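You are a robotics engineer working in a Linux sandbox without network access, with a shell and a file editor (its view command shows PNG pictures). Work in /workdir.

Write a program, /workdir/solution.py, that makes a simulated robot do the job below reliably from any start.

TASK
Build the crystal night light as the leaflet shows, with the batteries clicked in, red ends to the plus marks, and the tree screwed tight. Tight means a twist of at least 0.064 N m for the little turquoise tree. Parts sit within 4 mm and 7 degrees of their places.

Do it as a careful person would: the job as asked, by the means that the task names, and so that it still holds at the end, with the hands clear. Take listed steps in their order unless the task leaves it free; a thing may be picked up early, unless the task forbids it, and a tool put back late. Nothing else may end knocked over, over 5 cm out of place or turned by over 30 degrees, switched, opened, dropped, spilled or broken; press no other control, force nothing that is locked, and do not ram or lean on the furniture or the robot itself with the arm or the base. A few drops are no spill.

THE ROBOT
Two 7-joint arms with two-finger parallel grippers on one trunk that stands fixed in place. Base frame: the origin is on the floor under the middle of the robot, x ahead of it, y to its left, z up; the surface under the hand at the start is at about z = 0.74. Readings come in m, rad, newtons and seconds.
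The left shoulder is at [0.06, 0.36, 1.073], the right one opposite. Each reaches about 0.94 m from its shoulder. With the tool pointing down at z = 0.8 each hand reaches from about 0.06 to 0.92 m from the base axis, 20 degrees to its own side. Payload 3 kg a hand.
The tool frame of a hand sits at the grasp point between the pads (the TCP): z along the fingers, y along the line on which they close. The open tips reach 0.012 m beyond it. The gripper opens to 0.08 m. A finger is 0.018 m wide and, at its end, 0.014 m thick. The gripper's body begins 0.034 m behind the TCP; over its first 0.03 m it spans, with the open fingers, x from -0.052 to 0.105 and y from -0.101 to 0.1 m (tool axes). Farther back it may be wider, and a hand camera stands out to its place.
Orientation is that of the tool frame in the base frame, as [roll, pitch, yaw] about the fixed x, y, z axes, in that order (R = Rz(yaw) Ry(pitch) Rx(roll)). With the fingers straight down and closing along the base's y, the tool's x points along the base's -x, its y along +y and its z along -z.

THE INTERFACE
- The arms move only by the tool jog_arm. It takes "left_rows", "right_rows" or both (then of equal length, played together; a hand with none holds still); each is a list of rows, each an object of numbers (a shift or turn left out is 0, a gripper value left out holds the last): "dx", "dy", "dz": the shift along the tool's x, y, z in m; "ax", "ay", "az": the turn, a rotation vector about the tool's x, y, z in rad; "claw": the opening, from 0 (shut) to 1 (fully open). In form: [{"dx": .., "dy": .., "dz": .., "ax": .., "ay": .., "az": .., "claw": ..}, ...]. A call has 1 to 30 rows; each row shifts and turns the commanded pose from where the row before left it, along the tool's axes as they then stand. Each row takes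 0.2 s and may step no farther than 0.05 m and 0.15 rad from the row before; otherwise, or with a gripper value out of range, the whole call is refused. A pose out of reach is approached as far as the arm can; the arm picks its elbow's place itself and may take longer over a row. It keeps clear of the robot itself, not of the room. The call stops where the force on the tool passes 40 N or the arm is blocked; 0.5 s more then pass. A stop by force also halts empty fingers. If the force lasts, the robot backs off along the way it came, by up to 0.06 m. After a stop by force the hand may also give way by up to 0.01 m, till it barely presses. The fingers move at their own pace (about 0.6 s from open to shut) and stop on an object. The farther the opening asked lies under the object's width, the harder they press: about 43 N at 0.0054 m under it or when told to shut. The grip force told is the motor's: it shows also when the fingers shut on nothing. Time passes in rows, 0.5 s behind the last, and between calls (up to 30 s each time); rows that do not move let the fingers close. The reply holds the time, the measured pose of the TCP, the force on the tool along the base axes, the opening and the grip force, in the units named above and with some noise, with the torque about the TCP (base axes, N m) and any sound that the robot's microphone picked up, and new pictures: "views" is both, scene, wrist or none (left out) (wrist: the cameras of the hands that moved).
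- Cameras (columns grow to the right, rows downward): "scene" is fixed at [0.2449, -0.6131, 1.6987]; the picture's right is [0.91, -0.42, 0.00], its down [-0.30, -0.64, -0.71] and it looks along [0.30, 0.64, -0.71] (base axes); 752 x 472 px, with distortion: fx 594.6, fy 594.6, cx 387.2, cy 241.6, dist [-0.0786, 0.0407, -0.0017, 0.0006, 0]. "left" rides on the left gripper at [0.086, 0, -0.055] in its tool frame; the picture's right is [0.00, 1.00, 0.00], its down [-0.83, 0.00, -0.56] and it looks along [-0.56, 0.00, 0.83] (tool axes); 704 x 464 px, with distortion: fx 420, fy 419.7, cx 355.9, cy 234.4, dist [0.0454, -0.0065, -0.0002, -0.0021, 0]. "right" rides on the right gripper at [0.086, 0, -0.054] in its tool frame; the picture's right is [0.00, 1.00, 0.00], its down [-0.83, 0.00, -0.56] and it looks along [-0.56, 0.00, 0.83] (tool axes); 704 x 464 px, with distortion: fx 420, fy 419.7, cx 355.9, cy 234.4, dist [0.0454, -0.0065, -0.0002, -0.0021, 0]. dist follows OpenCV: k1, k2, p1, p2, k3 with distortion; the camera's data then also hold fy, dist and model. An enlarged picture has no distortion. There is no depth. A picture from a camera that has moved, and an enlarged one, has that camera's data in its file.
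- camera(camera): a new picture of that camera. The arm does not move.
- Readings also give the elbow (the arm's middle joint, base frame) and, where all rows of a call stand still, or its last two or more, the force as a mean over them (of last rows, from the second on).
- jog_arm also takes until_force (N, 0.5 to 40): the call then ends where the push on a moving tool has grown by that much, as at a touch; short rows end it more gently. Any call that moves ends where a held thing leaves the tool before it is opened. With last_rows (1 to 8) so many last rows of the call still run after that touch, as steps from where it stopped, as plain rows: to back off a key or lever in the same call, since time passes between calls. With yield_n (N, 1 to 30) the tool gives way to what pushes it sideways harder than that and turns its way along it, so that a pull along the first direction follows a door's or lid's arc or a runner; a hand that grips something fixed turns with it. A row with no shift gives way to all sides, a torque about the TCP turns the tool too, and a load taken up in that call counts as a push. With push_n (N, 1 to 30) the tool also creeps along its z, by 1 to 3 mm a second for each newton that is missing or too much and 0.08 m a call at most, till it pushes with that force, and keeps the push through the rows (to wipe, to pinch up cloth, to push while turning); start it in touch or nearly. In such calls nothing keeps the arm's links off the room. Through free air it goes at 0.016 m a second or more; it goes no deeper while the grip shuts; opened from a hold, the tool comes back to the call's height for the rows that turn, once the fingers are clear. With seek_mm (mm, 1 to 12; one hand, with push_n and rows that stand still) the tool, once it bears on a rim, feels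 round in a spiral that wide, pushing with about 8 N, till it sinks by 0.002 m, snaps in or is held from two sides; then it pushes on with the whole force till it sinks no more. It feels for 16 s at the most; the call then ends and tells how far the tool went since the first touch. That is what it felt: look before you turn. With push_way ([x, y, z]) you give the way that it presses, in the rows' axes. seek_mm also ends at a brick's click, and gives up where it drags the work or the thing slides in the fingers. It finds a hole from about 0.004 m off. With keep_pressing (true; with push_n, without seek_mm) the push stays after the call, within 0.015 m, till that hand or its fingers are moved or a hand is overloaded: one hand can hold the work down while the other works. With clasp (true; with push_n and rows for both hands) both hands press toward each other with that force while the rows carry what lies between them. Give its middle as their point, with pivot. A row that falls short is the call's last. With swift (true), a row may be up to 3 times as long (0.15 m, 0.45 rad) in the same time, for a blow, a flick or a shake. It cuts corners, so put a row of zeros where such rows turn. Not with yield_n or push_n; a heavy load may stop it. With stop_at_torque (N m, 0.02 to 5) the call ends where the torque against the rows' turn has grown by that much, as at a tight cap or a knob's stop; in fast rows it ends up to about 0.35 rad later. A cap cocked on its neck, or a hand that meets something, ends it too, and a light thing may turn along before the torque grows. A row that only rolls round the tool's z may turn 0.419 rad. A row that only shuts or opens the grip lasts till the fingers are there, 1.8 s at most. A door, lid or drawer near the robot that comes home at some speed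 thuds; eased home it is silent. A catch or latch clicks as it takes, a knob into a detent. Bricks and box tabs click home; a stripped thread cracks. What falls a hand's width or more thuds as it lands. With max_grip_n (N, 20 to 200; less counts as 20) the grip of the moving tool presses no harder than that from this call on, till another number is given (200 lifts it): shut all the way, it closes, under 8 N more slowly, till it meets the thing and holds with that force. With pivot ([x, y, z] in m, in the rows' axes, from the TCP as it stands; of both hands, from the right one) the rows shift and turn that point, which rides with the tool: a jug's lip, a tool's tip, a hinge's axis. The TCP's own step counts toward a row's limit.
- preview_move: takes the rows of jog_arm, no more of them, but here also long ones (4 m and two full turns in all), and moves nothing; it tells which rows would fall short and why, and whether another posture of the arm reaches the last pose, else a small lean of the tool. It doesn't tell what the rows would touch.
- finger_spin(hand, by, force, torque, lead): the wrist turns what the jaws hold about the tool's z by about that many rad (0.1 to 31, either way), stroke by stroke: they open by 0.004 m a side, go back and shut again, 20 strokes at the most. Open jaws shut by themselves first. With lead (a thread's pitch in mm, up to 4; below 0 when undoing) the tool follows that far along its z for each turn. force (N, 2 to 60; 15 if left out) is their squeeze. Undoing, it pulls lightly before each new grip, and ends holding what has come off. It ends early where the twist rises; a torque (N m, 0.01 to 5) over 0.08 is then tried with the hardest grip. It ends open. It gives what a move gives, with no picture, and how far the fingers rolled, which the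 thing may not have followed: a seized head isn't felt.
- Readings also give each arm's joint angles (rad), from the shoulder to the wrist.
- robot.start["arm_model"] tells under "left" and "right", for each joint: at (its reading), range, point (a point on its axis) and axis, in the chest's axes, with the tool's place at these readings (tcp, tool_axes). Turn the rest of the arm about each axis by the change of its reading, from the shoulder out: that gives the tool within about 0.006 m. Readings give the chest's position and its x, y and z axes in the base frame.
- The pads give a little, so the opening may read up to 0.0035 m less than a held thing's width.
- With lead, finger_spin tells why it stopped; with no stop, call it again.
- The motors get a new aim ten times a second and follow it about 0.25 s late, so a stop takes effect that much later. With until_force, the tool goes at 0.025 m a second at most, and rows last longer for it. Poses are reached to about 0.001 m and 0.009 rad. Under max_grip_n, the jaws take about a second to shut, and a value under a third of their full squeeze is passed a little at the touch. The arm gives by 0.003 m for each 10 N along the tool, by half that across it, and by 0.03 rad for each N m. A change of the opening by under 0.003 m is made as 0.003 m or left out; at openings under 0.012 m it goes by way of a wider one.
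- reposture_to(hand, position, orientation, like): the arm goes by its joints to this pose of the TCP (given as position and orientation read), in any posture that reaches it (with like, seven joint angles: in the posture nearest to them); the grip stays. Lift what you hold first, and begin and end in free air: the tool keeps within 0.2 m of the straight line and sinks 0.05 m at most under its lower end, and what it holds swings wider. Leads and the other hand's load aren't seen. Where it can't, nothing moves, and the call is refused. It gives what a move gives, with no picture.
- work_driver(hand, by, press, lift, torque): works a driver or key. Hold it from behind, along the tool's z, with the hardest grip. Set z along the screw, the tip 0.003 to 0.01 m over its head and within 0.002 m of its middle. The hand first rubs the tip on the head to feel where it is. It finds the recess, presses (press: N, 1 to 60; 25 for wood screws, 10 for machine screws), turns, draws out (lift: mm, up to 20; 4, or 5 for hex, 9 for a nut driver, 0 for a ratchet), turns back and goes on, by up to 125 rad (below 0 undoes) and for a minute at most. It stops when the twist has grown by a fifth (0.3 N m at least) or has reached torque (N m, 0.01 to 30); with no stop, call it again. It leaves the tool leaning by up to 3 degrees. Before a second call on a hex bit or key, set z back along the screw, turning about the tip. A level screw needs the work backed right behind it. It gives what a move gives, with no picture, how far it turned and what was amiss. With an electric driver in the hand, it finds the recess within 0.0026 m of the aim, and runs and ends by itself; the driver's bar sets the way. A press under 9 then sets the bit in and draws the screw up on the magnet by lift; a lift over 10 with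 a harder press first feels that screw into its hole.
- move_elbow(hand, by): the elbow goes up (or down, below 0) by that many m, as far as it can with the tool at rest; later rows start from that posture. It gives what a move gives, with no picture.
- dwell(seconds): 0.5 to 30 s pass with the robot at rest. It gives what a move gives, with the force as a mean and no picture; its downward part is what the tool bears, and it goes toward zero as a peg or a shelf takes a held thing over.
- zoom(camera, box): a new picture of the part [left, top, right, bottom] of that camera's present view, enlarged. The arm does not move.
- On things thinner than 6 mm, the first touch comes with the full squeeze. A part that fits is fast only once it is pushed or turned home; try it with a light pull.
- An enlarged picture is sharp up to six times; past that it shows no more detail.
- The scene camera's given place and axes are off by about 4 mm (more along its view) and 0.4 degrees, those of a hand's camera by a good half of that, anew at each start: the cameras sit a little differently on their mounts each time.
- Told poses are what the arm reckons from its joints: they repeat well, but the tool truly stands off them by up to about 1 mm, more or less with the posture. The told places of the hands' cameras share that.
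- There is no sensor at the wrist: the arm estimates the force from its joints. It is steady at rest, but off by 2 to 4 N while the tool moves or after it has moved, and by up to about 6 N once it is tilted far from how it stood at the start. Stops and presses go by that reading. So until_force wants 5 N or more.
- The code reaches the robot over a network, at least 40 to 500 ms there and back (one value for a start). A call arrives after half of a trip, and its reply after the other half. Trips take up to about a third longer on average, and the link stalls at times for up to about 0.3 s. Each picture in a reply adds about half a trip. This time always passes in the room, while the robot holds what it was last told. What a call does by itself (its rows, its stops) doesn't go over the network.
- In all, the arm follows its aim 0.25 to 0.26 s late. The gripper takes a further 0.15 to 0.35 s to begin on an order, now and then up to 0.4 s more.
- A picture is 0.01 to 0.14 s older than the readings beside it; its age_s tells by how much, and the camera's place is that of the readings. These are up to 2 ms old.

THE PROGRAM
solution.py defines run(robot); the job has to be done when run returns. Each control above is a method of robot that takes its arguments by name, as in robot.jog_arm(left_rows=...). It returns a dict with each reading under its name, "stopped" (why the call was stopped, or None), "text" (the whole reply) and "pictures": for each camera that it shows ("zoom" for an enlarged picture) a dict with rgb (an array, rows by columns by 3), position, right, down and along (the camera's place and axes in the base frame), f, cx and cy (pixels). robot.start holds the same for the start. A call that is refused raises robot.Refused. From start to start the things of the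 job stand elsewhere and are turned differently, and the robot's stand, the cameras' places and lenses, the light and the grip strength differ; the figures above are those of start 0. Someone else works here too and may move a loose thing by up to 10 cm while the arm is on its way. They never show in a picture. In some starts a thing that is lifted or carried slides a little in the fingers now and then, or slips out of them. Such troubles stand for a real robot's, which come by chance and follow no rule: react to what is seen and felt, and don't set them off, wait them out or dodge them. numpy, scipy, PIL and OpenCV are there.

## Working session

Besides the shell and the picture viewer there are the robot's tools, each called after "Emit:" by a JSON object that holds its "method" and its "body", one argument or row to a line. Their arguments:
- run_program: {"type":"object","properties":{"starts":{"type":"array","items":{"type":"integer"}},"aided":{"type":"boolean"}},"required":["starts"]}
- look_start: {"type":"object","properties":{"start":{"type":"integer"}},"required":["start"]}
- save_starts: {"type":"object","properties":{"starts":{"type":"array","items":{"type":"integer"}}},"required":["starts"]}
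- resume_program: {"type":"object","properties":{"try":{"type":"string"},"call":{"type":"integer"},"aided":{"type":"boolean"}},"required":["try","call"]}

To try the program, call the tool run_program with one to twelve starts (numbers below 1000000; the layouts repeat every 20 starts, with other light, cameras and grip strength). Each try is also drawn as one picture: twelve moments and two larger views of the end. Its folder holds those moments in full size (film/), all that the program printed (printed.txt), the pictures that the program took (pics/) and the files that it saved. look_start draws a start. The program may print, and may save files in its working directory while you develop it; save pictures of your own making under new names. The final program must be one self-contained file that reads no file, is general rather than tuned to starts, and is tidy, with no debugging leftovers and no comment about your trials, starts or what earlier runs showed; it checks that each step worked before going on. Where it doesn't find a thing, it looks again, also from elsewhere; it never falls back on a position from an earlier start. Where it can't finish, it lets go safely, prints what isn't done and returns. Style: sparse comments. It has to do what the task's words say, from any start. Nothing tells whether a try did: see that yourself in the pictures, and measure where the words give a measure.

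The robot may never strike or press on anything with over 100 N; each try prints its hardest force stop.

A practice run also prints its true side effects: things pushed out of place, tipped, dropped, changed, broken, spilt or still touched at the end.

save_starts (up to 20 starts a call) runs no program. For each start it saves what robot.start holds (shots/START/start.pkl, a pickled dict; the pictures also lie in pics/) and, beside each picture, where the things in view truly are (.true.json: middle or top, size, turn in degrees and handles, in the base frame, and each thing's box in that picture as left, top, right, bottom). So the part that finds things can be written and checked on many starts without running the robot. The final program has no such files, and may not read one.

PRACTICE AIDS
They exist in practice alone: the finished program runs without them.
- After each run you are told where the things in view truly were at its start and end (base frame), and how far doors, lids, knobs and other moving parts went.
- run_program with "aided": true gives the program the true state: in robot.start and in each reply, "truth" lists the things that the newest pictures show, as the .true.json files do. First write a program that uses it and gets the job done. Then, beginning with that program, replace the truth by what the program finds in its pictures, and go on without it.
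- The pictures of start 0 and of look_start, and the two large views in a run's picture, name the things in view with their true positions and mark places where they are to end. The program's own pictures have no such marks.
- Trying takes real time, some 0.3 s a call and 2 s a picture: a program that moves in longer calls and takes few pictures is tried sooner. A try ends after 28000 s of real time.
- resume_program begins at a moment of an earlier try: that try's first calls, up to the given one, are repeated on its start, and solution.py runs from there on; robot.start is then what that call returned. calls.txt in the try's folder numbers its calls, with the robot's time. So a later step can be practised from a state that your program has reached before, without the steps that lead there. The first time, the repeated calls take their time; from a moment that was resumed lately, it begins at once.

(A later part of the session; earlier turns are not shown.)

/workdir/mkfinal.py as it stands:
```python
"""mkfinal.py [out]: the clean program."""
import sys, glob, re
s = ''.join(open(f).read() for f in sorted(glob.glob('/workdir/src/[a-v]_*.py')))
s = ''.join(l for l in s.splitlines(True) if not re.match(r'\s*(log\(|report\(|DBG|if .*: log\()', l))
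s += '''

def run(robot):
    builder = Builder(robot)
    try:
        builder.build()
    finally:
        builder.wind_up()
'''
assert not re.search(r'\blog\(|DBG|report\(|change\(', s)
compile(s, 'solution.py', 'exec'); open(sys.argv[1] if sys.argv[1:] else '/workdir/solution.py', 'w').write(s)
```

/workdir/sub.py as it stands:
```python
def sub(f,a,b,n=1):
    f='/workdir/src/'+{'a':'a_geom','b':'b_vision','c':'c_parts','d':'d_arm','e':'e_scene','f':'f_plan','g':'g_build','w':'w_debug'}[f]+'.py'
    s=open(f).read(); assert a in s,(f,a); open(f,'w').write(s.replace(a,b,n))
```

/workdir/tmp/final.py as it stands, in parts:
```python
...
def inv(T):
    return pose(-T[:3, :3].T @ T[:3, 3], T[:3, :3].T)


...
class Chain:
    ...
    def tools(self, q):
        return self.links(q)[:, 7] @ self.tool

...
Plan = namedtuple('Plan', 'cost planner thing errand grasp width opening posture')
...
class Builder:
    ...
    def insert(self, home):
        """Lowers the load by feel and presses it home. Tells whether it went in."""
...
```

```bash
cd /workdir; ls; python mkfinal.py tmp/final.py; python tmp/lint.py tmp/final.py; wc tmp/final.py
```

```text
dev.py
drop.sh
lg.sh
mk.py
mkfinal.py
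mont.py
pics
runs
shots
sm.py
solution.py
src
start0
sub.py
tmp
long: [(1246, 121)]
unused def run
unused def __post_init__
attrs never read set()
undefined set()
  1998  12511 100061 tmp/final.py
```

```bash
cd /workdir; cp tmp/final_v1.py solution.py; sed -n 1185,1260p tmp/final.py; diff tmp/final_v1.py tmp/final.py
```

```text
            cost[fits] = np.where((room > 0) & (tilt < 70 * DEG), 2.5 * np.exp(-room / (3 * MM)) + 2 * tilt, np.inf)
        return cost

    def postures(self, lows, highs, boxes, stroke=0):
        """For pairs of tool poses, the best posture at the high one that goes on to the low one, and its cost."""
        chain, seeds = self.chain, self.chain.seeds(lows)
        n = seeds.shape[1]
        q, reached = chain.solve(np.repeat(lows, n, 0), seeds.reshape(-1, 7))
        cost, live = np.full(len(q), np.inf), np.flatnonzero(reached)
        if len(live):
            q[live], fine = chain.solve(highs[live // n], q[live])
            stops = [q[live]]
            for roll in (0, stroke) if stroke else (0,):
                stop, reached = chain.solve(lows[live // n] @ turn(Z, roll), stops[-1], as_jogged=True)
                stops, fine = stops + [stop], fine & reached
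            room = np.min([self.arm_room(stop, boxes) for stop in stops], 0) - 12 * MM
            effort = np.max([chain.strain(stop) for stop in stops], 0) + 0.5 * np.abs(stops[1] - stops[0]).max(1)
            for shunned in self.shunned:
                effort += 3 * (np.abs(stops[0] - shunned).max(1) < 0.35)
            cost[live] = np.where(fine & (room > 0), effort + 2 * np.exp(-np.abs(room) / 0.015), np.inf)
        cost = cost.reshape(-1, n)
        return q.reshape(-1, n, 7)[np.arange(len(lows)), cost.argmin(1)], cost.min(1)

    def rate(self, tools, highs, widths, boxes, stroke=0):
        """Postures and costs for the hand at these poses."""
        keys = np.round(np.column_stack([tools[:, :3].reshape(-1, 12), widths]), 4) + 0.0
        _, first, back = np.unique(keys, axis=0, return_index=True, return_inverse=True)
        cost = np.max([self.crowding(tools[first] @ turn(Z, roll), widths[first], boxes)
                       for roll in np.linspace(0, stroke, 7 if stroke else 1)], 0)
        q, fits = np.zeros((len(first), 7)), np.isfinite(cost)
        if fits.any():
            q[fits], extra = self.postures(tools[first[fits]], highs[first[fits]], boxes, stroke)
            cost[fits] += extra
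        return q[back.ravel()], cost[back.ravel()]

    def plan(self, thing, errand):
        """The best way to take the thing, so that it can then be set on one of the errand's goals."""
        boxes = self.obstacles(thing)
        tools, widths, cost = grasps(thing, errand.leans)
        if not len(tools) or not errand.goals:
            return None
        for distance in (LAST_LOOK, HOVER):
            eyes = (backed(tools, distance) @ CAMERA)[:, :3, 3]
            cost = cost + 3 * np.any([box.hides(eyes, thing.middle) for box in self.scene.screens(thing)
                                      if box.gap(thing.middle) > 0], 0)
        tools, widths, cost = np.tile(tools, (2, 1, 1)), np.tile(widths, 2), np.r_[cost, cost + 1.5]
        openings = np.minimum(widths + np.repeat((16 * MM, 5 * MM), len(widths) // 2), 0.08)
        starts, extra = self.rate(tools, backed(tools, HOVER), openings, boxes)
        cost = cost + extra
        order = np.argsort(cost)[:np.isfinite(cost).sum()]
        best = None
        for batch in np.array_split(order, len(order) // 16 + 1):
            if not len(batch) or best and best.cost < cost[batch[0]] + 1.5:
                break
            i, j = np.array(list(product(batch, range(len(errand.goals))))).T
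            held = np.array([inv(facing(thing, tool)) @ tool for tool in tools[batch]])
            ends = (np.array(errand.goals) @ held[:, None]).reshape(-1, 4, 4)
            stops, extra = self.rate(ends, raised(ends, errand.rise), widths[i] + errand.slack, boxes, errand.stroke)
            total = cost[i] + extra + errand.risks[j] + 0.15 * np.abs(stops - starts[i]).sum(1)
            k = i[np.argmin(total)]
            if total.min() < (best.cost if best else np.inf):
                best = Plan(total.min(), self, thing, errand, inv(thing.T) @ tools[k], widths[k], openings[k], starts[k])
        return best

    def deliveries(self, load, errand):
        """The goals that the thing in the fingers can be set on, best first, each with the posture over it."""
        if not errand.goals:
            return []
        ends = np.array(errand.goals) @ inv(load.T)
        widths = np.full(len(ends), self.arm.width + errand.slack)
        stops, cost = self.rate(ends, raised(ends, errand.rise), widths, self.obstacles(), errand.stroke)
        order = np.argsort(cost + errand.risks + 0.15 * np.abs(stops - self.arm.q).sum(1))
        return [(errand.goals[k], stops[k]) for k in order if np.isfinite(cost[k])]

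    def elbowroom(self, thing, spots):
        """How far these places lie from other things: as they are, and with the tall ones counted wider."""
981a982
>         self.tried = []
1102c1103
< HOVER = 60 * MM
---
> HOVER, LAST_LOOK = 60 * MM, 27 * MM
1135a1137,1144
> def facing(thing, tool):
>     """The thing's pose; a round one that is upside down has it turned so that it can be laid down under the tool."""
>     if not thing.kind.is_round or lean_of(thing.T) < 2.4:
>         return thing.T
>     x, y = tool[:3, 2] @ thing.T[:3, :2]
>     return thing.T @ turn(Z, np.arctan2(y, x))
> 
> 
1216a1226,1229
>         for distance in (LAST_LOOK, HOVER):
>             eyes = (backed(tools, distance) @ CAMERA)[:, :3, 3]
>             cost = cost + 3 * np.any([box.hides(eyes, thing.middle) for box in self.scene.screens(thing)
>                                       if box.gap(thing.middle) > 0], 0)
1227,1228c1240,1241
<             held = inv(thing.T) @ tools[i]
<             ends = np.array(errand.goals)[j] @ held
---
>             held = np.array([inv(facing(thing, tool)) @ tool for tool in tools[batch]])
>             ends = (np.array(errand.goals) @ held[:, None]).reshape(-1, 4, 4)
1231,1233c1244,1246
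<             k = np.argmin(total)
<             if total[k] < (best.cost if best else np.inf):
<                 best = Plan(total[k], self, thing, errand, held[k], widths[i[k]], openings[i[k]], starts[i[k]])
---
>             k = i[np.argmin(total)]
>             if total.min() < (best.cost if best else np.inf):
>                 best = Plan(total.min(), self, thing, errand, inv(thing.T) @ tools[k], widths[k], openings[k], starts[k])
1333a1347,1348
>         for kind, place in scene.tried:
>             score -= 0.008 * (kind is thing.kind) * (np.linalg.norm((spots - place)[:, :2], axis=1) < 0.06)
1494,1495d1508
<         for view in far_views:
<             view.T = view.tool @ mount
1502c1515,1516
<         self.scene.find_borders(self.overview([(0.17, 0.18, 0.47, 0), (0.3, 0.16, 0.47, 15)], elsewhere))
---
>         first_views = self.overview([(0.17, 0.18, 0.47, 0), (0.3, 0.16, 0.47, 15)], elsewhere)
>         self.scene.find_borders(first_views)
1506a1521,1522
>         for view in first_views + views:
>             view.T = view.tool @ self.arm.mount
1509c1525
<         self.scene.find_borders(views)
---
>         self.scene.find_borders(first_views + views)
1518c1534
<         latest = agreement(views[-1:], kind.shapes, T, MM, others)
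---
>         latest = agreement(views[-1:], kind.shapes, T, MM, others, trust=1)
1722c1738
<         arm.reach(backed(thing.T @ plan.grasp, 27 * MM), stride=6 * MM)
---
>         arm.reach(backed(thing.T @ plan.grasp, LAST_LOOK), stride=6 * MM)
1733,1734c1749,1750
<         held = inv(arm.T) @ thing.T
<         held[1, 3] -= carry(held, plan.grasp[:3, 3])[1]
---
>         held = inv(arm.T) @ facing(thing, arm.T)
>         held[1, 3] -= (inv(arm.T) @ grasp)[1, 3]
1778a1795
>         self.scene.tried.append((thing.kind, thing.middle))
1908c1925,1926
<     def recover(self, trouble, attempt):
---
>     def recover(self, setbacks):
>         trouble = setbacks[-1]
1912c1930
<         elif isinstance(trouble, Stuck):
---
>         elif isinstance(trouble, Stuck) or str(trouble) in map(str, setbacks[-3:-1]):
1918c1936
<             self.survey(attempt)
---
>             self.survey(len(setbacks))
1921c1939
<         trouble, setbacks = None, 0
---
>         setbacks, troubled = [], False
1924,1926c1942,1944
<                 if trouble:
<                     self.recover(trouble, setbacks)
<                     trouble = None
---
>                 if troubled:
>                     self.recover(setbacks)
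>                     troubled = False
1928c1946
<                     self.prepare(setbacks)
---
>                     self.prepare(len(setbacks))
1944,1945c1962,1963
<                 trouble, setbacks = error, setbacks + 1
<                 if setbacks > MOST_SETBACKS:
---
>                 setbacks, troubled = setbacks + [error], True
>                 if len(setbacks) > MOST_SETBACKS:
```

```bash
cd /workdir; cat > tmp/ed63.py <<'E'
import sys; sys.path.insert(0,'/workdir')
from sub import sub
sub('f', """                best = Plan(total.min(), self, thing, errand, inv(thing.T) @ tools[k], widths[k], openings[k], starts[k])
""", """                grasp = inv(thing.T) @ tools[k]
                best = Plan(total.min(), self, thing, errand, grasp, widths[k], openings[k], starts[k])
""")
E
python tmp/ed63.py; python mkfinal.py tmp/final.py; python tmp/lint.py tmp/final.py; grep -n "def screens" -A14 tmp/final.py; grep -n "def hides" -A14 tmp/final.py; cd tmp; time timeout 400 python dry.py 1 "[0]" 1 7 17 2>&1 | tail -30
```

```text
long: []
unused def run
unused def __post_init__
attrs never read set()
undefined set()
826:def screens(things):
827-    """What can hide one thing from a camera: the others, unless they are clear."""
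828-    return [box for thing in things if thing.kind not in (CASE, REST, STAND) for box in thing.boxes()]
829-
830-
831-def likeness(views, spots, poses, others=(), trust=0, blur=0):
832-    """For each pose, the share of the spots in sight that have their colour."""
833-    poses = np.array(poses)
834-    hits, seen = np.zeros((2, len(poses)))
835-    for colour, places in spots:
836-        points = np.einsum('nij,kj->nki', poses[:, :3, :3], places) + poses[:, None, :3, 3]
837-        for view in views:
838-            pixels = view.project(points)
839-            shown = view.frames(pixels) & pick_pixels(view.clear, pixels)
840-            for box in others:
--
996:    def screens(self, without=None):
997-        return screens([thing for thing in self.things if thing is not without])
998-
999-    def obstacles(self, without=None):
1000-        wall = Box(grid((-500, 1500), (10, 300), (0, 2000)), shift(y=self.left))
1001-        return [wall] + [box for thing in self.things if thing is not without for box in thing.boxes()]
1002-
1003-    def clearance(self, points, room, boxes):
1004-        """For each set of points, the least spare room from the table and the boxes."""
1005-        spare = (points[..., 2] - self.table - room).min(-1)
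1006-        by_axis = np.ascontiguousarray(points.swapaxes(1, 2))
1007-        low, high = by_axis.min(2), by_axis.max(2)
1008-        for box in boxes:
1009-            gaps = np.maximum(box.corners.min(0) - high, low - box.corners.max(0)).max(1)
1010-            near = np.flatnonzero(gaps - np.max(room) < np.minimum(spare, 0.03))
142:    def hides(self, points, eye):
143-        start, way = (eye - self.centre) @ self.axes, (points - eye) @ self.axes + 1e-12
144-        a, b = (-self.half - start) / way, (self.half - start) / way
145-        enter, leave = np.minimum(a, b).max(-1), np.maximum(a, b).min(-1)
146-        return (enter < leave) & (leave > 0) & (enter < 1)
147-
148-
149-# ---------------------------------------------------------------- pictures
150-
151-# Colour mixes that rise where a picture passes into a shape of that colour.
152-TONES = {
153-    'light': (0.33, 0.34, 0.33), 'dark': (-0.33, -0.34, -0.33), 'white': (0, 0, 1),
154-    'blue': (-1, 0, 1), 'red': (1, -0.7, -0.3), 'green': (-0.8, 1, -0.2),
155-    'pink': (0.8, -1.6, 0.8), 'brass': (0.4, 0.6, -1), 'wood': (1, 0, -1),
156-    'copper': (1, -0.8, -0.2), 'gold': (1, 0, 0),
1 0 ok 55s  bat5 bat6 bat9 boa4 cov1 cry1 cry1 cry2 cry3 tre4* tre1 cas1
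7 0 ok 48s  bat2 bat5 bat9 boa5 cov2 cry1 cry2 cry3 cry3 tre1* tre6* tre2 cas2
17 0 ok 59s  bat2 bat3 bat11 boa5 tre5* cov2 cry1 cry1 cry2 cry2 tre1 cas1
real	2m43.959s
user	2m32.804s
sys	0m2.291s
```

```bash
cd /workdir; python mkfinal.py; python tmp/lint.py solution.py; cp solution.py tmp/final_v2.py
```

```text
long: []
unused def run
unused def __post_init__
attrs never read set()
undefined set()
```

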